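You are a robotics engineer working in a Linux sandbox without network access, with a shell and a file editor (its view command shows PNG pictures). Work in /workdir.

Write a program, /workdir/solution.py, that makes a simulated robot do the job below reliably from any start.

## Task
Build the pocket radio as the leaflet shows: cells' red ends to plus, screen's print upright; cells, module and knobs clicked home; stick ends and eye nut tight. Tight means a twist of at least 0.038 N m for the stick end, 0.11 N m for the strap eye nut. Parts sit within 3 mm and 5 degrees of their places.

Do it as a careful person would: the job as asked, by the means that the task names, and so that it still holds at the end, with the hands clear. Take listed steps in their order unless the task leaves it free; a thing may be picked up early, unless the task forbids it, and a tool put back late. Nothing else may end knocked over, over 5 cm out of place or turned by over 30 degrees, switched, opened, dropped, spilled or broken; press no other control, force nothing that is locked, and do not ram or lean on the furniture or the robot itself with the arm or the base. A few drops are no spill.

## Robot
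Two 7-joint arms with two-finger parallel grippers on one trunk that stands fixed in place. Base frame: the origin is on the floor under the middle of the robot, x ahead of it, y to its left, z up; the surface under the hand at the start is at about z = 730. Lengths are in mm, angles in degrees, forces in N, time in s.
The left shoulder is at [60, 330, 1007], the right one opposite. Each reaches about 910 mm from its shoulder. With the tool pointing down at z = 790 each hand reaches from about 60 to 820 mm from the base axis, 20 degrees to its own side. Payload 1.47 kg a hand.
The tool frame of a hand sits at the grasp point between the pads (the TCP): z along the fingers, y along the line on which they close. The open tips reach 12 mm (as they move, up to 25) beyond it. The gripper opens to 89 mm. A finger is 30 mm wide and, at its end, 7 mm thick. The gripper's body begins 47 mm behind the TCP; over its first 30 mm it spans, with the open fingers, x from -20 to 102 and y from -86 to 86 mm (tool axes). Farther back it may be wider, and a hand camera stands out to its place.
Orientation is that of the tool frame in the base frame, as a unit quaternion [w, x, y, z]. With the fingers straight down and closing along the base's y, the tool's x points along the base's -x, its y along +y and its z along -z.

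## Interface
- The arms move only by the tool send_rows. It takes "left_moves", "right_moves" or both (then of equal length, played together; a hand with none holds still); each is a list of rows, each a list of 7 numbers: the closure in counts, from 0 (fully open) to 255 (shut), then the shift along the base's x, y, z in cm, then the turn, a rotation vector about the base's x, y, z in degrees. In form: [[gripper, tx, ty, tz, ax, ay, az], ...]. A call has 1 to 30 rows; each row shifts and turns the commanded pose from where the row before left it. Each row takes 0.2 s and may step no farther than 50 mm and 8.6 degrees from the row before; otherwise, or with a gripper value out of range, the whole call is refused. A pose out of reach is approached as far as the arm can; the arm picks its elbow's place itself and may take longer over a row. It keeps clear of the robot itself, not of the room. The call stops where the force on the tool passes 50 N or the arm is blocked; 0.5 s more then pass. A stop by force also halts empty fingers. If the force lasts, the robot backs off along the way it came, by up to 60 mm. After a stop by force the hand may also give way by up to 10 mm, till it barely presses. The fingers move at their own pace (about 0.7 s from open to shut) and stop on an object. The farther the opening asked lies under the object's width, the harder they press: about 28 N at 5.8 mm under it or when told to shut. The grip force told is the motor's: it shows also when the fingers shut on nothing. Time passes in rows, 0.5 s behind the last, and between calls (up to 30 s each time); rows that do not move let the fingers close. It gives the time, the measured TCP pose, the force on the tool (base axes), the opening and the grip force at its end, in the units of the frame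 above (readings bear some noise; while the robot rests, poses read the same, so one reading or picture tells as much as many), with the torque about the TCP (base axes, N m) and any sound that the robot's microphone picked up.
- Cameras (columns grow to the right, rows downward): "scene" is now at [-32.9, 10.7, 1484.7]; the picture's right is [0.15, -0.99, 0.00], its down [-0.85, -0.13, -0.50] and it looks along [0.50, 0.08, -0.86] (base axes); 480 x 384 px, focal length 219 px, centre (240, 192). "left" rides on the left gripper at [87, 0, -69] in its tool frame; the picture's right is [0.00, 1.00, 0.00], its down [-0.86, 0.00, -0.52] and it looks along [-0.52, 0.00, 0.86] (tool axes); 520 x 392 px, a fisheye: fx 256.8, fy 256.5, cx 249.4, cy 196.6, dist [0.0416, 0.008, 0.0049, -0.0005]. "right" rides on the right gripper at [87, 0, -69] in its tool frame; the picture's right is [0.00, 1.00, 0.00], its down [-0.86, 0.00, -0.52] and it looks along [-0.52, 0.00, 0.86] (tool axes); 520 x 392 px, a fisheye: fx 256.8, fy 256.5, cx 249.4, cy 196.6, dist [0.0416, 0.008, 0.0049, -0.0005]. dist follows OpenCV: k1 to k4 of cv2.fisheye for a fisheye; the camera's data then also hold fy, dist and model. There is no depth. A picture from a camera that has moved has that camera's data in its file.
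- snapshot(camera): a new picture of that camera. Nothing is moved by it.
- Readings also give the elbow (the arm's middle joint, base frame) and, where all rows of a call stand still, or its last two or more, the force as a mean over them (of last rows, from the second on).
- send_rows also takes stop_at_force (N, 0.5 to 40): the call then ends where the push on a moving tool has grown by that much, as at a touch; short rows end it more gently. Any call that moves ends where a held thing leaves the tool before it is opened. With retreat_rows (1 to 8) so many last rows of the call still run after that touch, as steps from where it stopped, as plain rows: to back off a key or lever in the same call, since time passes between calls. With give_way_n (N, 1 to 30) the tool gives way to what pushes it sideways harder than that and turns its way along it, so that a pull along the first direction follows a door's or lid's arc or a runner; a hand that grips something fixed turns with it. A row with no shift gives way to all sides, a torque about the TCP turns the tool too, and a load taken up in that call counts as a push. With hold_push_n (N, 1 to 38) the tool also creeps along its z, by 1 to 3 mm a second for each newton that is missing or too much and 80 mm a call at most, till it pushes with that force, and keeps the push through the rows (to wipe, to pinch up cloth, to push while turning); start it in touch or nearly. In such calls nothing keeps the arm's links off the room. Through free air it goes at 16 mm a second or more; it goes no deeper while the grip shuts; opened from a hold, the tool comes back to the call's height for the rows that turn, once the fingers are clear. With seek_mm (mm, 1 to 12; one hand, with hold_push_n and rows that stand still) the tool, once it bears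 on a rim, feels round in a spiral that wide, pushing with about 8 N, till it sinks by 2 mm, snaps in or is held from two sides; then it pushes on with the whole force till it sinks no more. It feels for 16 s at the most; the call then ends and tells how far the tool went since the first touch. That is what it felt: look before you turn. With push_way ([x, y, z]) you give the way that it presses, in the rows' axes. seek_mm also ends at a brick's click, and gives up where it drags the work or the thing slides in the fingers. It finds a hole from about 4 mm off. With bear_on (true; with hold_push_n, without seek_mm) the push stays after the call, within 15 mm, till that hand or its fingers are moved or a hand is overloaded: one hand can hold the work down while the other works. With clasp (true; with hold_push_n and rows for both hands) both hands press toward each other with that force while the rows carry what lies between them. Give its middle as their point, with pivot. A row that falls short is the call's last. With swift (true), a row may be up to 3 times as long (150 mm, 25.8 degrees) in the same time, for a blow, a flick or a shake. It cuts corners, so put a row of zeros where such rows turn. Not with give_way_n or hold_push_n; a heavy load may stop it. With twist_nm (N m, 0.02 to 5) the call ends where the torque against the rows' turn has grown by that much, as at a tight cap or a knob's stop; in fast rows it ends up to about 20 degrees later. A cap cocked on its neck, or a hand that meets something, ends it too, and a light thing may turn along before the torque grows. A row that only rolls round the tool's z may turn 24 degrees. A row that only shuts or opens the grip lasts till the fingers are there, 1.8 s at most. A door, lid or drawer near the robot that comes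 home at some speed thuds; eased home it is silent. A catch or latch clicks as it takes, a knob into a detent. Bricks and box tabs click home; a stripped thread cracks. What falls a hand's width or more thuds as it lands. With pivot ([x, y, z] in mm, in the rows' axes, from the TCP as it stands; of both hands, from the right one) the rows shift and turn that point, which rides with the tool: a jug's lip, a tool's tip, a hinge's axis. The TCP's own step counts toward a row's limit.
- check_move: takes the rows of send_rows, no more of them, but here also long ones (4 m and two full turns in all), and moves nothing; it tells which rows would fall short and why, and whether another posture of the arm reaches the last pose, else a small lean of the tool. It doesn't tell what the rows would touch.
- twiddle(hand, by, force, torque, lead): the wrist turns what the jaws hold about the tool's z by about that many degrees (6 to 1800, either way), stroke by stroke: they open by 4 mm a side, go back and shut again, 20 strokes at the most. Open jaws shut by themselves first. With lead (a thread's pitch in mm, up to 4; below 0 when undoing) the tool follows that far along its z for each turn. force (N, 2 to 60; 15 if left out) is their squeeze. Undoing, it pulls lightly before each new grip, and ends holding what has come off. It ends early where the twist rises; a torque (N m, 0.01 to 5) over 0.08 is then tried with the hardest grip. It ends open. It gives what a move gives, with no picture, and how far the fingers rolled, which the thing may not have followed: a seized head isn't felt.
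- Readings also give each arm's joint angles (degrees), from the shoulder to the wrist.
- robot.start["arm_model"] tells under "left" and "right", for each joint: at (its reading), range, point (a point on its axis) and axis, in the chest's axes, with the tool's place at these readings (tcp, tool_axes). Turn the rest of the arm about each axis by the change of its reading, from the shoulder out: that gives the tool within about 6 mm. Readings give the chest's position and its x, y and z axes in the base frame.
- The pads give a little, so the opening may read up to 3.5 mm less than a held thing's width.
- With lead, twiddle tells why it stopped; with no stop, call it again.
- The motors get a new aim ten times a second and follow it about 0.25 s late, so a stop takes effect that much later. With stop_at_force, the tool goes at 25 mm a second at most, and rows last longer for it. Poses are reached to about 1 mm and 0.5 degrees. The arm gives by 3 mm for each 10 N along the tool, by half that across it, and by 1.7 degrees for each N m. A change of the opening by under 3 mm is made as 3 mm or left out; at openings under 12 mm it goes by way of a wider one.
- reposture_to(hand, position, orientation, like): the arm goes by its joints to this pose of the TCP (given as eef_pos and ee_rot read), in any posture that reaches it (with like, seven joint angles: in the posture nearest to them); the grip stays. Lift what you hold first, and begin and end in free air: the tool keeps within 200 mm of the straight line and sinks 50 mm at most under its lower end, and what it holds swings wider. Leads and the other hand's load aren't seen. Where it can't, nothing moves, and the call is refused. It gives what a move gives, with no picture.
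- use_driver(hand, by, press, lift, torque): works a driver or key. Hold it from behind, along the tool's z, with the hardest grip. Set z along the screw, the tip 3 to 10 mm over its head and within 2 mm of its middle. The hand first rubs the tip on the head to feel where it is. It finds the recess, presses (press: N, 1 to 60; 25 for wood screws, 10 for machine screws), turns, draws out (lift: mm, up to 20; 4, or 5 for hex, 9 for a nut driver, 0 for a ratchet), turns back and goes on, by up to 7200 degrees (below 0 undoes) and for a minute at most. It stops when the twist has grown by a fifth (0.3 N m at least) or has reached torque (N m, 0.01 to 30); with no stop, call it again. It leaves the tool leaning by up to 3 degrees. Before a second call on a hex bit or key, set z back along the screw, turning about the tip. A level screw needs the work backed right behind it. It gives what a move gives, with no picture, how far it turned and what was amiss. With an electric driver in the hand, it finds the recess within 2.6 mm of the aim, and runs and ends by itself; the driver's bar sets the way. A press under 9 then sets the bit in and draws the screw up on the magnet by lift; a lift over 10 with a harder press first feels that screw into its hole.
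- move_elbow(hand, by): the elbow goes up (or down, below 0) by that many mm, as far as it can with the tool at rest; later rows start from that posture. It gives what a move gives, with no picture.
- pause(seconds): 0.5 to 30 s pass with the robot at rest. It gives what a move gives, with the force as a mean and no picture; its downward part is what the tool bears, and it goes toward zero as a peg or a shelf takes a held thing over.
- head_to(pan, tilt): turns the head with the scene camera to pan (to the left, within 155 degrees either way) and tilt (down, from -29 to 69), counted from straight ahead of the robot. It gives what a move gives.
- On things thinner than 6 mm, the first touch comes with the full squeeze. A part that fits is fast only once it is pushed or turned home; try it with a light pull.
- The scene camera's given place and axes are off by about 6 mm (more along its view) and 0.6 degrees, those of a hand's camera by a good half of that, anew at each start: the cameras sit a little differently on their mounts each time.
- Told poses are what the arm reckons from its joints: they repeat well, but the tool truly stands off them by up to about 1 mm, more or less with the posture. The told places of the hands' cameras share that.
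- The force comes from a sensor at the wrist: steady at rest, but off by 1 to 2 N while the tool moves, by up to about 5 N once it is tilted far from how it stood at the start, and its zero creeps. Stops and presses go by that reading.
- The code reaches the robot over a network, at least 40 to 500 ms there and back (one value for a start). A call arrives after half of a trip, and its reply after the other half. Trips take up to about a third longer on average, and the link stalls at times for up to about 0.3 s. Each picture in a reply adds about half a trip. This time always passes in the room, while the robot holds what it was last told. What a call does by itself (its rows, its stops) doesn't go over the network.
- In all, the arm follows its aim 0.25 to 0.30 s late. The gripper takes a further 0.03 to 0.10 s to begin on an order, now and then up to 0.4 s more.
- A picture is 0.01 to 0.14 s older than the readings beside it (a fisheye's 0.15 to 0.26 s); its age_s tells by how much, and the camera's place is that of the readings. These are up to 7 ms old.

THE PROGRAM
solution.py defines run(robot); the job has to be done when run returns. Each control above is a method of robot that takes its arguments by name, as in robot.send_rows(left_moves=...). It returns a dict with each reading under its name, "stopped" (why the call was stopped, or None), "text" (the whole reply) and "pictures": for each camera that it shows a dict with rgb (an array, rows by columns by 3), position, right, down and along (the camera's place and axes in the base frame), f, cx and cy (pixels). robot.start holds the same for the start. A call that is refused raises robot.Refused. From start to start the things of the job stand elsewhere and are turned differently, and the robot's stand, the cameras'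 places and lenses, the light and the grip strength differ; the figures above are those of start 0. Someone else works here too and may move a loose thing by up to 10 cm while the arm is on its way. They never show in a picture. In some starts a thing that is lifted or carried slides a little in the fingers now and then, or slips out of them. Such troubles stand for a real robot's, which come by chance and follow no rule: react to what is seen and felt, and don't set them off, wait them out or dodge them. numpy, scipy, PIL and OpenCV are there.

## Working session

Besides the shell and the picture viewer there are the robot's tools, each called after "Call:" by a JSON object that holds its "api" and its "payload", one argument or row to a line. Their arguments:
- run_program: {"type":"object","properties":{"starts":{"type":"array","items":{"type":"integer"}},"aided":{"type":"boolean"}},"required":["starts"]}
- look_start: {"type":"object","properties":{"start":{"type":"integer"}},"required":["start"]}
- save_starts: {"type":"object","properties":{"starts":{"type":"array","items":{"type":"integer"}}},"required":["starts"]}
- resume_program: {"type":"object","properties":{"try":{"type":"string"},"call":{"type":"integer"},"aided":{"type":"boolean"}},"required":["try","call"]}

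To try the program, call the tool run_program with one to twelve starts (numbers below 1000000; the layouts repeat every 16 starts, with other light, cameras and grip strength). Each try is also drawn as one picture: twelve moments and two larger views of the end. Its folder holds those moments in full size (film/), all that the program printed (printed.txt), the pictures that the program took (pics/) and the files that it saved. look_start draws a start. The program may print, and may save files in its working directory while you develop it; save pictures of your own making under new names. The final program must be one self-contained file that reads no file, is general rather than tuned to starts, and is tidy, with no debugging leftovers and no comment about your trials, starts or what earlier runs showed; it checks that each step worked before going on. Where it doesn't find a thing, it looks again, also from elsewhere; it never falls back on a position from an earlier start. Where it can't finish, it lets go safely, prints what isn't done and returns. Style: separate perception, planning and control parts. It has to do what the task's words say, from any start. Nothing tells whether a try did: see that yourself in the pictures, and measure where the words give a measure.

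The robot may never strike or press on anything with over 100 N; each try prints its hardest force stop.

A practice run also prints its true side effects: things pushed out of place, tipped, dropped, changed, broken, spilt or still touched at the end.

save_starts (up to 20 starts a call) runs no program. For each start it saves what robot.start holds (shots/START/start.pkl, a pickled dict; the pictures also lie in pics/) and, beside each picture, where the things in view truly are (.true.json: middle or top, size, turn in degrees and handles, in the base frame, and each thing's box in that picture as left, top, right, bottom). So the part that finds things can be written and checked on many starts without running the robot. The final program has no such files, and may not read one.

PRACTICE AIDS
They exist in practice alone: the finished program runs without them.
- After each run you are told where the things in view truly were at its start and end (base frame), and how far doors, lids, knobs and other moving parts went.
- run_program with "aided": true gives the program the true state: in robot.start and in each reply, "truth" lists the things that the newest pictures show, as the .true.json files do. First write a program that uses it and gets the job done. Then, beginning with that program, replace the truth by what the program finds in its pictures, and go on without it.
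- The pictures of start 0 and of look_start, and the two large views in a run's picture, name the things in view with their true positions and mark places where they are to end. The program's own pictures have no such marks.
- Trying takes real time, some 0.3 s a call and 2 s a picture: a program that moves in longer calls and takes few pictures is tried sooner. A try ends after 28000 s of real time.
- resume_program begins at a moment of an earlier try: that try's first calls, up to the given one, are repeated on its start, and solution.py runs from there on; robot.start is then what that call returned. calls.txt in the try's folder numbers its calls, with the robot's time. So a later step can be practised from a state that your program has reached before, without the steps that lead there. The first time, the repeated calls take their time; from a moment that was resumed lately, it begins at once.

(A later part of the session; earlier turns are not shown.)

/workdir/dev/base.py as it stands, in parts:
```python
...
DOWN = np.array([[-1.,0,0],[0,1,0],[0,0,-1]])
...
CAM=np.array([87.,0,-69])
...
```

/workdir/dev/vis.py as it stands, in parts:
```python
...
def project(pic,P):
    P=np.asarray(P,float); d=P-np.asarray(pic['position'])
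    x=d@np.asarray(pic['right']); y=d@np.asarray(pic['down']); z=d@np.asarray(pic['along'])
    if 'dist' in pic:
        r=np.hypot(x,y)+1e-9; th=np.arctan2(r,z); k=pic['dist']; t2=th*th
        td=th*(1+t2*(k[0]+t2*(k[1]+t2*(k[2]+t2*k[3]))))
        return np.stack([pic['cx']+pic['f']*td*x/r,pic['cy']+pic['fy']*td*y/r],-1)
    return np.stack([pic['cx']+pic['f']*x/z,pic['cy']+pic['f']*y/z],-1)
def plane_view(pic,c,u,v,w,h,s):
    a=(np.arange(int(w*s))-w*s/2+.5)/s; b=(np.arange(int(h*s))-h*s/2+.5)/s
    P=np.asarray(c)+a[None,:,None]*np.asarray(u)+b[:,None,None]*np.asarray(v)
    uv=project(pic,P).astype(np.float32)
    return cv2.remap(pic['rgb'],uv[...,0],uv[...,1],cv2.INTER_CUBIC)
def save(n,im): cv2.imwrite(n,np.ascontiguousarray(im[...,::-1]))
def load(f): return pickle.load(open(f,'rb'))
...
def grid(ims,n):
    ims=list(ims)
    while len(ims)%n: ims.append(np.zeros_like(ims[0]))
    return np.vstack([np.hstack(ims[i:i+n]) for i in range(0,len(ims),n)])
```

```bash
cd /workdir && cat runs/005_start0/printed.txt | cut -c1-210 | grep -v '^left_\|^chest\|^go right \[340. -40. \(772\|800\)'
```

```text
go left [ 400  430 1000] err [-0.3 -0.5 -0.2] [-0.2  0.  -0.1] F [-0.4, -0.1, 0.2] w 88.8 J [38.4, -35.4, -44.7, 133.3, -24.7, 74.9, -173.7] t 2.1
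go right [340 -40 900] err [-0.8 -0.4 -0.3] [-0.1 -0.1  0. ] F [0.2, -0.1, 0.2] w 88.8 J [-23.0, -19.9, 66.5, 136.3, 22.5, 54.0, -151.5] t 4.6
go right [340 -40 800] err [ 1.1 -0.3  1. ] [ 0.   0.1 -0.1] F [0.1, 0.1, 0.0] w 88.8 J [-65.0, -14.0, 112.3, 141.5, 22.9, 35.3, -151.0] t 5.9
zero [340.8, -40.0, 800.9] [ 0.23 -0.11 -0.11] [0.0, 0.1, -0.1] [-0.01, 0.0, 0.0] 88.8 0.1 6.8 None
zero [340.9, -39.9, 800.9] [ 0.23 -0.11 -0.11] [0.0, 0.1, 0.1] [-0.01, 0.0, 0.0] 88.8 0.0 7.7 None
zero [340.9, -39.9, 800.9] [ 0.23 -0.11 -0.11] [0.1, 0.2, 0.1] [-0.02, 0.01, 0.0] 88.8 0.0 8.6 None
pause [340.9, -39.9, 800.9] [ 0.23 -0.11 -0.11] [0.0, 0.0, 0.0] [0.0, 0.0, 0.0] 88.8 0.0 10.2 None
dx0.03 [340.9, -39.9, 800.9] [ 0.23 -0.11 -0.11] [0.0, 0.0, 0.0] [0.0, 0.0, 0.0] 88.8 0.2 11.2 None
dx0.03 [340.9, -40.0, 800.9] [ 0.23 -0.11 -0.11] [0.0, 0.0, 0.0] [0.0, 0.0, 0.0] 88.8 0.1 12.1 None
dx0.03 [342.3, -39.8, 801.1] [ 0.23 -0.11 -0.11] [0.0, 0.1, -0.1] [0.0, 0.0, 0.0] 88.8 0.1 13.0 None
dx0.03 [342.3, -39.8, 801.1] [ 0.23 -0.11 -0.11] [0.1, 0.3, 0.0] [-0.03, 0.01, 0.0] 88.8 0.0 13.8 None
dx-0.03 [342.2, -39.8, 801.1] [ 0.23 -0.11 -0.11] [-0.1, 0.2, 0.2] [-0.03, -0.01, 0.0] 88.8 0.1 14.8 None
dx-0.03 [342.2, -39.8, 801.1] [ 0.23 -0.11 -0.11] [0.1, 0.1, -0.1] [-0.01, 0.01, 0.0] 88.8 0.1 15.7 None
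dx-0.03 [341.1, -40.0, 800.9] [ 0.23 -0.11 -0.11] [0.2, 0.0, 0.0] [0.01, 0.02, 0.0] 88.8 0.0 16.6 None
dx-0.03 [341.2, -40.0, 801.0] [ 0.23 -0.11 -0.11] [0.0, 0.1, 0.0] [-0.01, 0.0, 0.0] 88.8 0.1 17.4 None
dx0.1 [342.2, -39.9, 800.9] [ 0.23 -0.11 -0.11] [0.0, 0.0, -0.2] [0.0, -0.01, 0.0] 88.8 0.1 18.4 None
dx0.1 [343.2, -39.5, 801.1] [ 0.23 -0.11 -0.11] [-0.3, 0.0, -0.1] [0.01, -0.05, 0.0] 88.8 0.1 19.3 None
dx-0.1 [342.2, -39.9, 801.0] [ 0.23 -0.11 -0.11] [0.0, 0.0, 0.0] [0.01, 0.0, 0.0] 88.8 0.1 20.1 None
dx-0.1 [340.9, -40.0, 801.0] [ 0.23 -0.11 -0.11] [0.0, 0.2, -0.2] [-0.02, 0.0, 0.0] 88.8 0.0 21.1 None
dy0.03 [341.0, -40.0, 801.0] [ 0.23 -0.11 -0.11] [0.1, 0.1, -0.1] [-0.02, 0.01, 0.0] 88.8 0.1 21.9 None
dy0.03 [341.0, -40.0, 801.0] [ 0.23 -0.11 -0.11] [0.0, 0.1, 0.1] [-0.01, 0.0, 0.0] 88.8 0.1 22.9 None
dy0.03 [341.0, -39.1, 801.0] [ 0.23 -0.11 -0.11] [0.2, 0.0, 0.1] [0.0, 0.03, 0.0] 88.8 0.1 23.7 None
dy-0.03 [341.0, -39.1, 801.0] [ 0.23 -0.11 -0.11] [0.2, 0.0, 0.2] [0.0, 0.03, -0.01] 88.8 0.0 24.6 None
dy-0.03 [341.0, -40.0, 801.1] [ 0.23 -0.11 -0.11] [0.2, 0.1, 0.0] [-0.01, 0.02, 0.0] 88.8 0.0 25.5 None
dy-0.03 [341.0, -39.9, 801.1] [ 0.23 -0.11 -0.11] [0.0, 0.1, 0.0] [-0.01, -0.01, 0.0] 88.8 0.1 26.4 None
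g0 [341.0, -39.9, 801.1] [ 0.23 -0.11 -0.11] [0.0, 0.1, -0.1] [-0.01, -0.01, 0.0] 88.8 0.1 27.3 None
go right [340 -40 772] err [-0.2  0.4 -0.2] [-0.1  0.1  0.1] F [-0.1, 0.2, -0.1] w 88.8 J [-73.1, -19.6, 122.2, 141.2, 32.1, 32.4, -157.4] t 28.4
STOP stopped in row 11 (right hand): the force on the tool changed by as much as was asked; the commanded pose now lies on the row's line, as far along as the tool got
touch [340.1, -39.6, 753.1] [-0.11  0.11  0.11] [0.0, 0.0, 0.6] [0.03, -0.02, 0.0] 88.8 0.1 31.3 stopped in row 11 (right hand): the force on the tool changed by as much as was asked; the commanded pose now lie
rest [340.1, -39.6, 753.1] [-0.11  0.11  0.  ] [0.2, 0.4, 0.4] [-0.01, -0.02, -0.01] 88.8 0.0 32.6 None
up10 [339.8, -40.0, 762.9] [-0.11  0.11  0.  ] [0.0, 0.2, -0.1] [-0.02, -0.02, -0.01] 88.8 0.0 33.5 None
go right [340 -40 800] err [ 0.2 -0.1  0.1] [-0.1  0.1  0. ] F [-0.2, 0.1, 0.1] w 88.8 J [-64.9, -14.2, 112.5, 141.5, 23.1, 35.3, -151.0] t 34.5
g60 [340.2, -40.4, 800.5] [-0.11  0.11  0.  ] [0.0, 0.1, -0.2] [-0.02, -0.01, -0.01] 68.0 0.0 35.8 None
go right [340 -40 772] err [ 0.2  0.1 -0.2] [-0.1  0.   0.1] F [0.0, 0.4, 0.0] w 68.0 J [-73.1, -19.6, 122.1, 141.3, 32.1, 32.2, -157.5] t 36.9
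STOP stopped in row 8 (right hand): the force on the tool changed by as much as was asked; the commanded pose now lies on the row's line, as far along as the tool got
touch [340.1, -39.3, 760.0] [ 0.   -0.11  0.11] [-0.1, 0.4, 0.9] [-0.04, 0.02, -0.01] 68.0 0.0 39.2 stopped in row 8 (right hand): the force on the tool changed by as much as was asked; the commanded pose now l
rest [340.1, -39.4, 760.1] [ 0.11 -0.11  0.11] [0.3, 0.6, 0.8] [-0.04, 0.03, -0.01] 68.0 0.1 40.5 None
up10 [339.5, -40.2, 770.3] [ 0.11 -0.11  0.11] [-0.2, 0.2, -0.6] [-0.02, -0.02, 0.0] 68.0 0.1 41.4 None
go right [340 -40 800] err [ 0.4  0.6 -0.1] [-0.1  0.1  0. ] F [-0.1, -0.1, -0.1] w 68.0 J [-65.2, -14.4, 112.8, 141.4, 23.4, 35.3, -151.3] t 42.6
g120 [340.4, -39.3, 800.0] [-0.11  0.11  0.  ] [-0.1, 0.1, -0.3] [0.0, -0.02, 0.0] 46.8 0.0 43.7 None
go right [340 -40 772] err [ 0.1  0.  -0.3] [-0.2  0.2  0.1] F [-0.2, -0.1, 0.1] w 46.8 J [-73.1, -19.7, 122.0, 141.2, 32.1, 32.5, -157.5] t 44.9
STOP stopped in row 6 (right hand): the force on the tool changed by as much as was asked; the commanded pose now lies on the row's line, as far along as the tool got
touch [340.1, -40.2, 764.3] [-0.11  0.11  0.11] [0.0, 0.1, 0.6] [0.01, 0.02, 0.0] 46.8 0.0 46.8 stopped in row 6 (right hand): the force on the tool changed by as much as was asked; the commanded pose now lies 
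rest [340.1, -40.2, 764.3] [-0.11  0.11  0.  ] [0.0, 0.1, 0.3] [-0.02, 0.0, -0.01] 46.8 0.1 48.0 None
up10 [340.2, -39.9, 774.4] [ 0.11  0.   -0.11] [0.0, 0.0, -0.2] [0.0, -0.01, 0.0] 46.8 0.0 49.0 None
go right [340 -40 800] err [-0.1 -0.5  0. ] [0.1 0.  0. ] F [0.0, 0.0, -0.1] w 46.8 J [-64.6, -14.0, 112.1, 141.9, 23.1, 34.9, -151.0] t 49.9
g160 [340.1, -40.4, 800.0] [ 0.11  0.   -0.11] [-0.1, 0.1, -0.1] [-0.01, -0.02, -0.01] 32.8 0.1 51.0 None
go right [340 -40 772] err [-0.3 -0.5  0. ] [ 0.   0.1 -0.1] F [0.0, 0.2, -0.1] w 32.8 J [-72.8, -19.4, 121.8, 141.5, 32.1, 32.2, -157.4] t 52.1
STOP stopped in row 5 (right hand): the force on the tool changed by as much as was asked; the commanded pose now lies on the row's line, as far along as the tool got
touch [340.1, -40.0, 765.8] [0. 0. 0.] [0.1, 0.2, 0.5] [-0.02, 0.01, -0.01] 32.8 0.1 53.7 stopped in row 5 (right hand): the force on the tool changed by as much as was asked; the commanded pose now lies on the
rest [340.0, -40.0, 765.8] [0.11 0.   0.  ] [0.3, 0.0, 0.5] [0.01, 0.01, 0.0] 32.8 0.1 55.0 None
up10 [339.3, -40.3, 775.7] [0.11 0.   0.  ] [0.0, 0.0, -0.2] [0.01, 0.0, 0.0] 32.8 0.0 56.0 None
go right [340 -40 800] err [0.1 0.2 0.1] [-0.1 -0.1  0.3] F [0.2, 0.0, 0.3] w 32.8 J [-64.8, -14.3, 112.5, 141.6, 23.1, 35.1, -151.3] t 56.9
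g200 [340.5, -39.7, 799.9] [-0.23 -0.11  0.46] [0.1, -0.1, -0.1] [0.03, 0.01, 0.0] 18.9 0.1 58.0 None
go right [340 -40 772] err [-0.3  0.1 -0.3] [0.  0.1 0. ] F [0.2, 0.1, 0.0] w 18.9 J [-73.0, -19.5, 122.1, 141.4, 32.2, 32.1, -157.5] t 59.2
STOP stopped in row 5 (right hand): the force on the tool changed by as much as was asked; the commanded pose now lies on the row's line, as far along as the tool got
touch [339.8, -40.3, 766.4] [0.11 0.   0.  ] [0.3, 0.0, 0.3] [0.0, 0.03, 0.0] 18.9 0.1 60.8 stopped in row 5 (right hand): the force on the tool changed by as much as was asked; the commanded pose now lies on t
rest [339.8, -40.2, 766.4] [0.11 0.   0.  ] [0.0, 0.1, 0.0] [0.0, 0.0, 0.0] 18.9 0.2 62.0 None
up10 [339.6, -39.9, 776.3] [0.23 0.   0.  ] [0.0, 0.3, -0.3] [-0.02, 0.01, 0.0] 18.9 0.0 63.0 None
go right [340 -40 800] err [ 0.5 -0.1 -0.5] [ 0.   0.2 -0.1] F [0.0, 0.2, -0.9] w 18.9 J [-65.2, -14.3, 112.7, 141.5, 23.4, 35.2, -151.3] t 63.8
g230 [339.8, -39.8, 799.9] [-0.11  0.34 -0.11] [0.3, 0.2, -0.3] [-0.02, 0.04, -0.01] 8.0 0.0 65.0 None
go right [340 -40 772] err [ 0.6 -0.3 -0.1] [ 0.  -0.2 -0.1] F [0.0, 0.4, -0.1] w 8.0 J [-72.9, -19.6, 121.9, 141.4, 32.1, 31.9, -157.4] t 66.1
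STOP stopped in row 5 (right hand): the force on the tool changed by as much as was asked; the commanded pose now lies on the row's line, as far along as the tool got
touch [340.6, -40.9, 766.2] [ 0.   -0.23 -0.11] [0.5, 0.1, 0.3] [-0.02, 0.04, 0.01] 8.0 0.0 67.7 stopped in row 5 (right hand): the force on the tool changed by as much as was asked; the commanded pose now lies
rest [340.5, -40.8, 766.2] [ 0.   -0.23 -0.11] [0.1, 0.2, 0.3] [-0.04, 0.01, 0.0] 8.0 0.0 69.0 None
up10 [340.1, -40.4, 775.8] [ 0.   -0.34 -0.11] [0.0, 0.1, -0.2] [-0.01, 0.0, 0.0] 8.0 0.0 69.9 None
go right [340 -40 800] err [ 0.3 -0.3  0.1] [-0.1  0.2  0. ] F [0.1, 0.2, -0.4] w 8.0 J [-65.2, -14.4, 112.6, 141.4, 23.5, 35.5, -151.4] t 70.8
g255 [340.5, -40.2, 800.0] [-0.11  0.34  0.  ] [0.0, 0.1, -0.3] [0.0, -0.01, 0.0] 0.0 22.5 71.9 None
go right [340 -40 772] err [0.4 0.1 0.1] [-0.1 -0.2  0. ] F [0.2, 0.3, -0.3] w 0.0 J [-72.6, -19.6, 121.8, 141.4, 32.0, 32.1, -157.2] t 73.0
STOP stopped in row 5 (right hand): the force on the tool changed by as much as was asked; the commanded pose now lies on the row's line, as far along as the tool got
touch [340.1, -39.8, 765.4] [-0.11 -0.23  0.  ] [0.1, 0.0, 0.4] [0.0, -0.02, 0.0] 0.0 23.3 74.7 stopped in row 5 (right hand): the force on the tool changed by as much as was asked; the commanded pose now lies 
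clock: 74.7
right_eef_pos: [340.1, -39.8, 765.4]
right_ee_rot: [0.002, 0.0, 1.0, -0.001]
right_wrist_force: [0.1, 0.0, 0.4]
right_wrist_torque: [0.0, -0.02, 0.0]
right_grip_width: 0.0
right_gripper_force: 23.3
right_joint angles: [-74.2, -20.7, 123.8, 141.3, 34.0, 31.3, -158.6]
right_elbow: [66.2, -191.9, 1270.9]
right joints allow a turn about the tool's z of: [360.0, -30.0]
head pan, tilt: [8.8, 59.8]
stopped in row 5 (right hand): the force on the tool changed by as much as was asked; the commanded pose now lies on the row's line, as far along as the tool got
rest [340.0, -39.8, 765.4] [-0.11 -0.23  0.  ] [0.1, 0.0, 0.4] [0.01, 0.01, 0.0] 0.0 22.7 76.0 None
up10 [339.6, -40.0, 775.4] [ 0.   -0.34  0.  ] [0.1, -0.1, -0.2] [0.02, 0.02, 0.0] 0.0 22.8 76.9 None
go right [340 -40 800] err [ 0.   0.4 -0.1] [0.2 0.  0. ] F [0.2, 0.0, -0.3] w 0.0 J [-64.8, -14.2, 112.4, 141.7, 23.5, 35.0, -151.3] t 77.8
{'stopped': None, 'text': 'right hand would fall short: row 1 (row 1: the arm is stretched; short by 118.0 mm and 0.0 degrees; no clear posture reaches the last pose from here)', 'right hand would fall short': 
go right [ 400 -100  900] err [0.3 0.1 0. ] [ 0.1  0.2 -0.1] F [0.2, 0.0, 0.0] w 88.8 J [-33.2, -14.7, 65.2, 134.9, 17.1, 52.8, -159.2] t 79.3
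go right [ 400 -100  900] err [ 0.4 -0.1  0. ] [-0.5 -0.3 -0.1] F [0.2, 0.1, -0.4] w 88.8 J [-33.3, -15.2, 65.5, 135.0, 16.7, 52.6, -158.7] t 80.2
go right [423.4  25.  852.3] err [ 0.3  0.6 -0.2] [-0.1  0.2  0.2] F [0.1, 0.1, -0.2] w 88.8 J [-7.3, 26.5, 56.1, 116.0, -27.8, 52.1, -116.4] t 81.9
go right [474.9  25.  810.6] err [-0.9  0.8  0.7] [ 0.3  0.2 -0.1] F [-0.1, 0.7, 0.0] w 88.8 J [0.7, 53.0, 49.3, 83.1, -20.8, 78.4, -129.5] t 84.5
go right [389.   25.  850.5] err [-0.4 -0.5  0.1] [ 0.1  0.1 -0.2] F [0.4, 0.0, -0.1] w 88.8 J [-3.7, 12.7, 54.7, 131.0, -37.2, 37.4, -101.3] t 87.7
go right [450.2  17.8 826. ] err [ 0.1 -0.3  0.1] [-0.2  0.1  0.1] F [0.1, 0.1, -0.2] w 88.8 J [-5.7, 30.5, 48.1, 113.5, -16.9, 47.8, -85.0] t 90.9
go right [443.   44.6 852.3] err [0.6 0.4 0.2] [ 0.  -0.3 -0.1] F [0.0, 0.2, -0.3] w 88.8 J [11.6, 24.2, 36.1, 110.3, -18.4, 50.9, -32.8] t 93.9
go right [443.   -6.9 810.6] err [ 0.1  0.4 -0.3] [-0.1  0.   0.3] F [0.2, -0.2, -0.1] w 88.8 J [-19.3, 24.3, 54.0, 134.3, 6.5, 18.0, -66.2] t 96.6
go right [438.3  20.3 835.3] err [ 0.5 -0.   0.9] [ 0.1 -0.  -0.2] F [-0.1, -0.2, -0.1] w 88.8 J [18.0, 14.9, 24.7, 126.6, -11.0, 30.2, 5.6] t 99.7
go right [462.6  25.  852.3] err [ 0.1  0.5 -0.4] [-0.1  0.3 -0.1] F [-0.2, 0.0, 0.0] w 88.8 J [25.9, 21.3, 16.9, 110.1, -7.8, 50.0, 46.8] t 102.9
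go right [411.1  25.  810.6] err [ 0.7 -0.9 -0.6] [-0.  -0.1  0.2] F [0.2, -0.3, -0.1] w 88.8 J [44.2, 14.0, 3.9, 132.6, -51.8, 24.8, 93.7] t 105.5
go right [438.3  29.7 835.3] err [0.2 0.2 0.1] [-0.1  0.2 -0.1] F [0.0, 0.0, -0.2] w 88.8 J [40.2, 20.1, 7.2, 114.2, -16.7, 47.6, 103.6] t 108.5
go right [443.    5.4 852.3] err [ 0.3  0.8 -0.1] [ 0.  -0.2 -0.2] F [-0.1, 0.2, -0.1] w 88.8 J [38.2, 15.7, 3.2, 117.1, -1.3, 47.2, 132.2] t 111.5
go right [443.   56.9 810.6] err [-0.3 -0.5  0.1] [ 0.1  0.2 -0.1] F [0.0, 0.3, -0.3] w 88.8 J [51.3, 39.9, 0.3, 85.7, -15.7, 75.1, 148.4] t 114.4
go right [ 400 -200  950] err [-1.3 -0.3 -0.3] [ 0.6 -0.3  0.3] F [0.1, -0.2, -0.1] w 88.8 J [32.6, -20.4, -11.0, 140.0, -4.0, 59.5, 23.8] t 118.6
go right [ 400 -430  950] err [ 0.5  0.2 -0.4] [ 0.  -0.2  0.2] F [0.5, 0.1, 0.1] w 88.8 J [35.5, -31.6, -46.2, 140.0, -24.6, 65.1, -85.4] t 121.7
go left [400 100 900] err [-0.5 -0.2  0.1] [0.1 0.  0. ] F [-0.6, 0.0, 0.4] w 88.8 J [63.1, -7.1, -28.5, 135.6, -4.4, 50.9, -142.4] t 124.1
go left [423.4  25.  852.3] err [ 0.   0.  -0.4] [0. 0. 0.] F [-0.8, 0.2, -0.3] w 88.8 J [64.4, 10.9, -24.9, 125.1, 6.4, 45.2, -144.7] t 125.6
go left [474.9  25.  810.6] err [ 0.5 -1.1  0. ] [-0.2 -0.3 -0.2] F [0.5, 0.0, -0.1] w 88.8 J [47.8, 38.0, -21.4, 91.4, 25.0, 77.1, -163.2] t 128.2
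go left [389.   25.  850.5] err [ 0.1 -0.5  0.4] [-0.2  0.2  0.3] F [-0.5, 0.2, 0.2] w 88.8 J [74.9, 1.2, -29.3, 140.2, -20.3, 29.8, -117.1] t 131.0
go left [450.2  32.2 826. ] err [0.4 0.1 0. ] [-0.1  0.  -0. ] F [-0.5, -0.3, 0.0] w 88.8 J [63.1, 19.4, -30.7, 119.8, 26.7, 48.7, -120.1] t 134.4
go left [443.    5.4 852.3] err [0.4 0.2 0. ] [ 0.2 -0.3  0.2] F [-0.3, -0.3, -0.2] w 88.8 J [79.8, 18.9, -41.6, 118.6, 16.4, 48.1, -61.1] t 137.4
go left [443.   56.9 810.6] err [-1.  -0.5  0. ] [-0.1  0.  -0.2] F [-0.7, -0.2, -0.1] w 88.8 J [60.7, 12.6, -30.5, 135.1, 57.0, 33.5, -107.3] t 140.0
go left [438.3  29.7 835.3] err [0.7 0.4 0.4] [-0.1 -0.  -0.1] F [-1.0, -0.2, 0.2] w 88.8 J [85.9, 12.7, -47.4, 133.2, 20.9, 29.6, -22.5] t 143.2
go left [462.6  25.  852.3] err [0.8 0.6 0. ] [-0.3  0.1  0.2] F [-0.5, 0.4, 0.2] w 88.8 J [87.5, 24.5, -54.5, 117.2, 26.2, 50.9, 18.7] t 146.2
go left [411.1  25.  810.6] err [-0.5 -0.7  0.2] [0.2 0.  0.2] F [-0.5, 0.2, -0.1] w 88.8 J [119.0, 26.5, -68.1, 143.8, 18.7, 11.9, 38.5] t 148.8
go left [438.3  20.3 835.3] err [ 0.4  0.4 -0.4] [ 0.2 -0.2  0.2] F [0.2, 0.1, 0.0] w 88.8 J [107.1, 34.3, -68.3, 122.2, 29.6, 47.1, 67.2] t 151.8
go left [443.   44.6 852.3] err [ 0.  -0.5  0.7] [-0.2  0.   0. ] F [-0.5, 0.1, 0.3] w 88.8 J [106.1, 34.4, -75.6, 121.9, 41.4, 56.3, 97.4] t 154.8
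go left [443.   -6.9 810.6] err [ 0.1 -0.   0.2] [ 0.3 -0.2  0.1] F [0.2, 0.6, 0.0] w 88.8 J [97.3, 56.5, -64.9, 96.6, 30.8, 74.3, 115.0] t 157.6
go left [400 200 950] err [-1.1  0.1 -1.1] [-0.1 -0.2 -0.1] F [-0.5, 0.2, 0.4] w 88.8 J [152.6, 27.8, -136.3, 139.0, 21.2, 63.2, 2.9] t 161.8
go left [400 430 950] err [1.2 0.5 0.6] [ 0.1 -0.1  0. ] F [-0.2, -0.1, 0.2] w 88.8 J [133.7, 24.0, -152.6, 140.6, 12.2, 61.4, -116.8] t 164.9
```

```bash
cd /workdir
python3 -c "
import sys; sys.path.insert(0,'dev')
from vis import *
fs=sorted(glob.glob('runs/005_start0/snap*cal*'))
ims=[plane_view(load(f)['pic'],[443,25,744],[0,-1,0],[-1,0,0],200,170,2) for f in fs[:12]]
save('pics/a.png',grid(ims,4))
fs=sorted(glob.glob('runs/005_start0/snap*right_g*'))
save('pics/b.png',grid([(255*(load(fs[i])['pic']['rgb'][170:]/255)**.6).astype(np.uint8) for i in (0,2,3,4,5,6)],3))
"
```

```text
(no output)
```

View /workdir/pics/a.png

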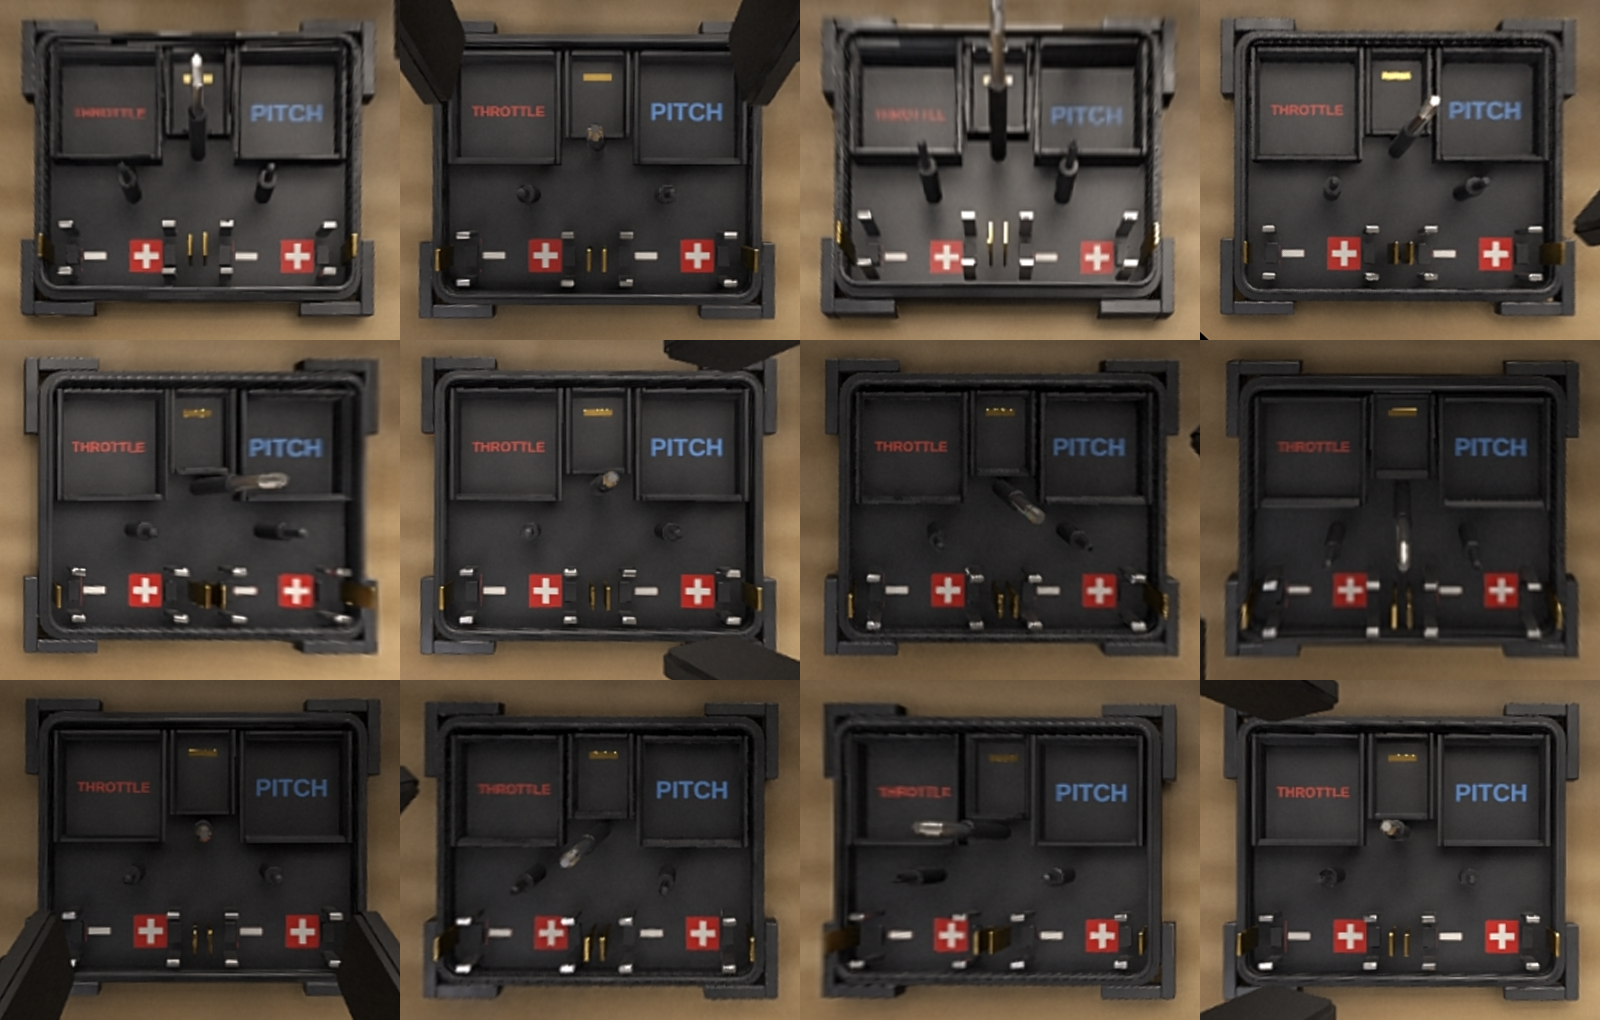

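View /workdir/pics/b.png

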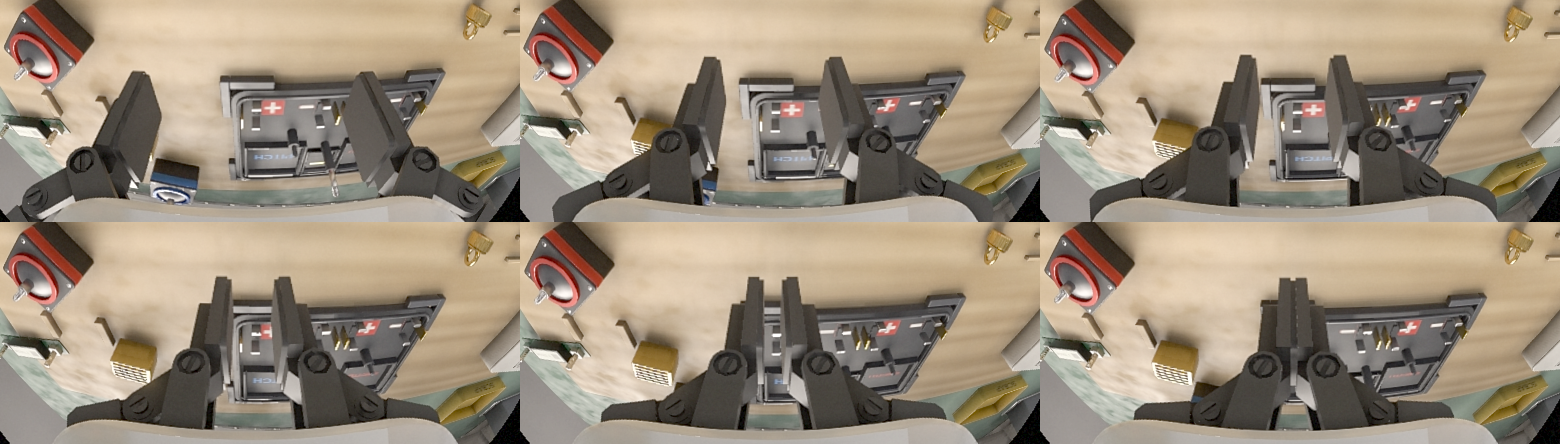

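```bash
cd /workdir && cat > dev/ba.py <<'EOF'
import sys; sys.path.insert(0,'dev')
from vis import *; from base import *
from scipy.optimize import least_squares
fs=sorted(glob.glob('runs/005_start0/snap*cal*'))
C=np.array([443,25,744.])
marks={'plusL':(-42.5,26),'plusR':(-42.5,-49),'minusL':(-42.5,52),'minusR':(-42.5,-23),'thr':(29,44.5),'pit':(29,-44.5)}
S=4
def tmpl(kind):
    n=int(20*S); a=(np.arange(n)-n/2+.5)/S; X,Y=np.meshgrid(a,a)
    if kind=='plus': t=((abs(X)<5.6)&(abs(Y)<1.5))|((abs(Y)<5.6)&(abs(X)<1.5)); t=t[14:-14,14:-14]
    else: t=(abs(X)<5.6)&(abs(Y)<1.5); t=t[24:-24,10:-10]
    return cv2.GaussianBlur(t.astype(np.float32),(0,0),1.5)
def sub(r):
    i,j=np.unravel_index(r.argmax(),r.shape); i=np.clip(i,1,r.shape[0]-2); j=np.clip(j,1,r.shape[1]-2)
    di=(r[i-1,j]-r[i+1,j])/(2*(r[i-1,j]-2*r[i,j]+r[i+1,j])); dj=(r[i,j-1]-r[i,j+1])/(2*(r[i,j-1]-2*r[i,j]+r[i,j+1]))
    return i+di-(r.shape[0]-1)/2,j+dj-(r.shape[1]-1)/2,r.max()
obs=[];V=[]
for vi,f in enumerate(fs):
    d=load(f); pic=d['pic']; h='right' if '_right_' in f else 'left'; st=d['state']
    q=st[h+'_ee_rot']; R=Rot.from_quat([q[1],q[2],q[3],q[0]]).as_matrix(); p=np.array(st[h+'_eef_pos'])
    Rc=np.array([pic['right'],pic['down'],pic['along']]).T
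    V.append((h,pic,p,R,Rc))
    if vi in (0,5,12,17): print(h,R.T@(pic['position']-p),Rot.from_matrix(R.T@Rc).as_euler('xyz',degrees=True))
    for k,(n,m) in enumerate(marks.items()):
        c=C+[m[0],m[1],0]
        if n[:2] in('pl','mi'):
            im=plane_view(pic,c,[0,-1,0],[-1,0,0],26,26,S).astype(np.float32)
            i,j,s=sub(cv2.matchTemplate(im[...,1].copy(),tmpl(n[:4] if n[0]=='p' else 'minus'),cv2.TM_CCOEFF_NORMED))
        else:
            im=plane_view(pic,c,[0,-1,0],[-1,0,0],46,20,S).astype(np.float32)
            w=(im[...,0]-im[...,2])*(1 if n=='thr' else -1); w=cv2.GaussianBlur(w-np.median(w),(0,0),2); w=np.clip(w-.15*w.max(),0,None)
            t=np.zeros((14*S,40*S),np.float32); hh=(2.4 if n=='thr' else 4); t[int((7-hh)*S):int((7+hh)*S),int(2.25*S):-int(2.25*S)]=1
            i,j,s=sub(cv2.matchTemplate(w,cv2.GaussianBlur(t,(0,0),2),cv2.TM_CCOEFF_NORMED))
        P=c+[-i/S,-j/S,0]; obs.append((vi,k,project(pic,P),s))
def camof(vi,x,free):
    h,pic,p,R,Rc=V[vi]; o=0 if h=='right' else 6
    e=x[30+vi*6:36+vi*6]*free
    dR=Rot.from_rotvec(np.radians(e[3:])).as_matrix()
    Rn=dR@Rc@Rot.from_rotvec(np.radians(x[o+3:o+6])).as_matrix()
    q=dict(pic); q['position']=p+e[:3]+dR@(pic['position']-p+R@x[o:o+3]); q['right'],q['down'],q['along']=Rn.T
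    oi=24 if h=='right' else 27
    q['f']=pic['f']+x[oi];q['fy']=pic['fy']+x[oi];q['cx']=pic['cx']+x[oi+1];q['cy']=pic['cy']+x[oi+2]
    return q
M0=np.array([C+[m[0],m[1],0] for m in marks.values()])
def res(x,free,intr):
    M=M0.copy(); M[:,:2]+=x[12:24].reshape(6,2); M[:,2]+=x[-1]
    cams=[project(camof(v,x,free),M) for v in range(len(V))]
    r=[(cams[v][k]-uv)/.2 for v,k,uv,s in obs]
    return np.r_[np.ravel(r),x[30:-1]/np.tile([.5,.5,.5,.07,.07,.07],len(V)),x[24:30]/intr]
if __name__=='__main__':
  for free,intr in ((0,.01),(1,.01),(1,3)):
    s=least_squares(res,np.zeros(31+6*len(V)),args=(free,intr),loss='soft_l1'); x=s.x
    r=s.fun[:2*len(obs)]*.2
    print('free',free,intr,'rms px',np.median(abs(r))*1.48,'he',np.round(x[:12],2),'intr',np.round(x[24:30],2),'z',744+x[-1])
    print(np.round(M0[:,:2]+x[12:24].reshape(6,2)-C[:2],2).tolist())
    if free and intr<1:
        print(np.round(x[30:-1].reshape(-1,6)[:,:3],1).tolist())
        pickle.dump([camof(v,x,1) for v in range(len(V))],open('dev/cal_views.pkl','wb')); np.save('dev/he0.npy',x[:12])
EOF
python3 dev/ba.py
```

```text
right [ 85.77902977  -0.45744194 -68.95744194] [-3.11387944e+01 -5.16810746e-02  8.99998113e+01]
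right [ 86.32286303   0.95476504 -68.99617194] [-3.11243783e+01 -1.39731601e-02  9.00053974e+01]
left [ 87.4  -1.4 -69.3] [-3.10974086e+01 -5.12871574e-02  9.00387825e+01]
left [ 88.12503901   0.59933017 -68.59503118] [-31.10661252   0.09165518  90.02208518]/workdir/dev/ba.py:15: RuntimeWarning: invalid value encountered in scalar divide
  di=(r[i-1,j]-r[i+1,j])/(2*(r[i-1,j]-2*r[i,j]+r[i+1,j])); dj=(r[i,j-1]-r[i,j+1])/(2*(r[i,j-1]-2*r[i,j]+r[i,j+1]))
Traceback (most recent call last):
  File "/workdir/dev/ba.py", line 52, in <module>
    s=least_squares(res,np.zeros(31+6*len(V)),args=(free,intr),loss='soft_l1'); x=s.x
ValueError: Residuals are not finite in the initial point.
```

```bash
cd /workdir && sed -i 's/^        P=c+\[-i\/S,-j\/S,0\]; obs.append/        P=c+[-i\/S,-j\/S,0]\n        if np.isfinite(P).all() and s>.6: obs.append/; s/^    if vi in (0,5,12,17): print.*/    if __name__=="__main__": print(h,np.round(pic["position"]-p-R@CAM,1),end="; ")/' dev/ba.py && python3 dev/ba.py 2>&1 | grep -v Warn
```

```text
  di=(r[i-1,j]-r[i+1,j])/(2*(r[i-1,j]-2*r[i,j]+r[i+1,j])); dj=(r[i,j-1]-r[i,j+1])/(2*(r[i,j-1]-2*r[i,j]+r[i,j+1]))
right [ 1.2 -0.5 -0. ]; right [ 1.5 -0.4 -0.2]; right [ 1.2 -0.2 -0.1]; right [ 0.9 -0.1 -0.6]; right [ 1.2 -0.3 -0.3]; right [ 1.  -0.6 -0.3]; right [ 0.6 -0.3 -0.2]; right [ 0.7 -0.1  0. ]; right [ 0.6 -0.1 -0.4]; right [ 0.8  0.3 -0.2]; right [ 1.2  0.2 -0.1]; right [ 1.1  0.3 -0.6]; left [-0.4 -1.4  0.3]; left [-0.2 -1.3  0.1]; left [-0.3 -1.5  0.2]; left [-0.3 -1.2  0.3]; left [-1.  -1.1  0.2]; left [-0.6 -1.2  0.1]; left [-0.8 -1.5  0.3]; left [-0.9 -1.4  0.5]; left [-1.1 -1.4  0.3]; left [-1.  -1.4 -0. ]; left [-0.4 -1.7 -0.1]; left [-0.8 -1.5 -0. ]; free 0 0.01 rms px 0.7466264213916531 he [-0.65 -2.61 -1.03 -0.01  0.42 -0.66 -1.69  2.45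 -3.93 -0.06 -0.53  0.58] intr [-0. -0. -0. -0. -0.  0.] z 743.5185353623136
[[-42.37, 25.04], [-42.29, -50.85], [-42.48, 51.07], [-42.09, -25.14], [29.63, 45.0], [30.66, -44.54]]
free 1 0.01 rms px 0.07141458360643867 he [-2.77 -1.49  2.91 -0.03  0.05 -0.02 -2.77  0.62 -3.48  0.11  0.05  0.37] intr [ 0. -0. -0.  0.  0. -0.] z 743.2535561292008
[[-41.71, 24.63], [-41.92, -49.95], [-41.6, 49.81], [-41.84, -24.78], [29.02, 42.86], [29.09, -44.63]]
[[-0.7, -0.5, -0.1], [-0.8, -0.7, -0.0], [-0.7, -0.4, 0.0], [-0.5, -0.9, 0.0], [-0.7, -0.8, -0.0], [-0.7, -0.9, 0.1], [-0.4, -0.9, -0.2], [-0.7, -1.0, -0.1], [-0.8, -0.9, 0.2], [-0.9, -1.1, -0.1], [-0.9, -0.8, -0.1], [-0.7, -0.8, 0.2], [0.7, 1.1, 0.2], [1.0, 0.9, 0.0], [0.2, 1.3, 0.3], [0.9, 1.2, -0.7], [0.6, 0.9, -0.4], [0.6, 0.1, -0.2], [0.7, 1.1, -0.2], [0.9, 0.9, -0.1], [0.7, 1.0, 0.2], [0.9, 0.9, 0.6], [0.9, 1.0, 0.2], [1.1, 0.6, 0.3]]
free 1 3 rms px 0.06500629159873711 he [-2.43 -1.58  2.58 -0.01 -0.08 -0.02 -2.27  0.93 -3.95  0.16  0.39  0.37] intr [ 1.29 -0.71 -0.28  1.56  1.92 -0.5 ] z 743.293703820188
[[-41.6, 24.56], [-41.8, -49.8], [-41.49, 49.66], [-41.74, -24.72], [28.94, 42.74], [29.0, -44.51]]
```

```bash
cd /workdir && python3 - <<'EOF'
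import re
s=open('dev/ba.py').read()
s=s.replace("    V.append((h,pic,p,R,Rc))","    R=Rc@Rot.from_euler('xyz',[-31.11,0,90],degrees=True).as_matrix().T; pic['told']=pic['position']; pic['position']=p+R@CAM\n    V.append((h,pic,p,R,Rc))").replace('np.round(pic["position"]-p-R@CAM,1)','np.round(pic["told"]-p-R@CAM,1)')
open('dev/ba.py','w').write(s)
EOF
python3 dev/ba.py 2>&1 | grep -v Warn
```

```text
right [ 1.3 -0.5 -0. ]; right [ 1.4 -0.5 -0.2]; right [ 1.2 -0.1 -0.2]; right [ 1.  -0.2 -0.4]; right [ 1.1 -0.5 -0.1]; right [ 0.9 -0.6 -0.3]; right [ 0.5 -0.5 -0. ]; right [ 0.7 -0.2  0. ]; right [ 0.6 -0.1 -0.4]; right [ 0.6  0.4 -0.1]; right [ 1.1  0.2 -0.2]; right [ 0.8  0.3 -0.5]; left [-0.4 -1.5  0.3]; left [-0.1 -1.5  0.1]; left [-0.4 -1.4  0.1]; left [-0.3 -1.3  0.3]; left [-0.9 -1.   0.3]; left [-0.7 -1.2  0.1]; left [-0.8 -1.5  0.4]; left [-1.  -1.4  0.6]; left [-1.2 -1.4  0.3]; left [-1.  -1.6  0. ]; left [-0.5 -1.8  0.1]; left [-0.9 -1.6  0. ]; free 0 0.01 rms px 0.2689521767291353 he [-3.02 -2.11  2.56 -0.06  0.29 -0.61 -3.49  0.39 -4.5   0.24  0.16 -0.01] intr [ 0. -0.  0. -0. -0.  0.] z 743.9009183749884
[[-42.04, 24.99], [-41.58, -49.55], [-42.22, 50.2], [-41.74, -24.42], [28.42, 44.06], [29.35, -43.48]]
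free 1 0.01 rms px 0.07931520632706451 he [-3.18 -1.36  2.8  -0.03  0.05 -0.03 -4.19  2.39 -4.51  0.43 -0.44  0.18] intr [ 0. -0. -0. -0. -0.  0.] z 743.7685260724186
[[-41.8, 25.3], [-41.96, -49.15], [-41.74, 50.44], [-41.92, -24.06], [28.84, 43.49], [28.88, -43.88]]
[[0.0, -0.4, 0.0], [-0.0, -0.6, 0.1], [0.0, 0.0, -0.1], [-0.1, -0.2, -0.1], [0.0, -0.3, -0.1], [-0.0, -0.4, 0.1], [0.2, -0.3, -0.0], [0.0, -0.4, -0.0], [0.1, -0.2, 0.2], [-0.1, -0.3, -0.0], [0.1, -0.3, -0.1], [0.1, -0.2, 0.0], [-0.0, 0.3, -0.0], [-0.0, 0.0, -0.1], [-0.2, 0.6, -0.2], [0.2, 0.0, -0.9], [-0.2, 0.4, 0.2], [-0.0, 0.2, -0.2], [0.1, 0.1, 0.8], [-0.4, 0.1, 0.2], [-0.2, 0.6, 0.3], [0.1, 0.5, 0.0], [0.4, 0.3, 0.0], [-0.1, 0.6, -0.1]]
free 1 3 rms px 0.07995800258593305 he [-2.81 -1.54  2.45  0.03 -0.07 -0.09 -4.98  2.07 -4.15  0.01 -0.76  0.1 ] intr [ 1.03 -0.77 -0.45 -0.69 -1.86  2.6 ] z 743.7247102660484
[[-41.79, 25.22], [-41.85, -49.14], [-41.75, 50.34], [-41.84, -24.08], [28.75, 43.48], [28.91, -43.8]]
```

```bash
cd /workdir && cat >> dev/vis.py <<'EOF'
def gridlines(im,cu,cv,w,h,s,step=10,su=-1,sv=-1):
    """ticks: picture right = su*coordinate, down = sv*coordinate"""
    im=np.ascontiguousarray(im); o=im.copy()
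    for k in range(int(np.ceil((cu-w/2)/step)),int((cu+w/2)/step)+1):
        x=int(round((su*(k*step-cu)+w/2)*s-.5)); cv2.line(o,(x,0),(x,im.shape[0]),(0,255,255),1); cv2.putText(im,str(k*step),(x+1,10),0,.35,(255,255,0),1);cv2.putText(o,str(k*step),(x+1,10),0,.35,(255,255,0),1)
    for k in range(int(np.ceil((cv-h/2)/step)),int((cv+h/2)/step)+1):
        y=int(round((sv*(k*step-cv)+h/2)*s-.5)); cv2.line(o,(0,y),(im.shape[1],y),(0,255,255),1); cv2.putText(im,str(k*step),(0,y-1),0,.35,(255,255,0),1);cv2.putText(o,str(k*step),(0,y-1),0,.35,(255,255,0),1)
    return cv2.addWeighted(im,.75,o,.25,0)
def gam(im,g=.6): return (255*(np.clip(im,0,255)/255.)**g).astype(np.uint8)
EOF
python3 -c "
import sys; sys.path.insert(0,'dev')
from vis import *
V=load('dev/cal_views.pkl'); C=np.array([443,25.3,0])
def st(z,idx): return np.mean([plane_view(V[i],C+[0,0,z],[0,-1,0],[-1,0,0],180,150,7).astype(float) for i in idx],0)
save('pics/a.png',gridlines(gam(st(749,[1,5,8,11,13,17,20,23])),0,0,180,150,7))
# vertical sections
a=[gridlines(gam(plane_view(V[i],C+[x,0,772],[0,-1,0],[0,0,-1],170,70,7)),0,772,170,70,7) for i,x in ((2,-11.5),(2,10))]
a.append(gridlines(gam(plane_view(V[2],C+[-42,0,757],[0,-1,0],[0,0,-1],170,40,7)),0,757,170,40,7))
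save('pics/b.png',np.vstack(a))
"
```

```text
(no output)
```

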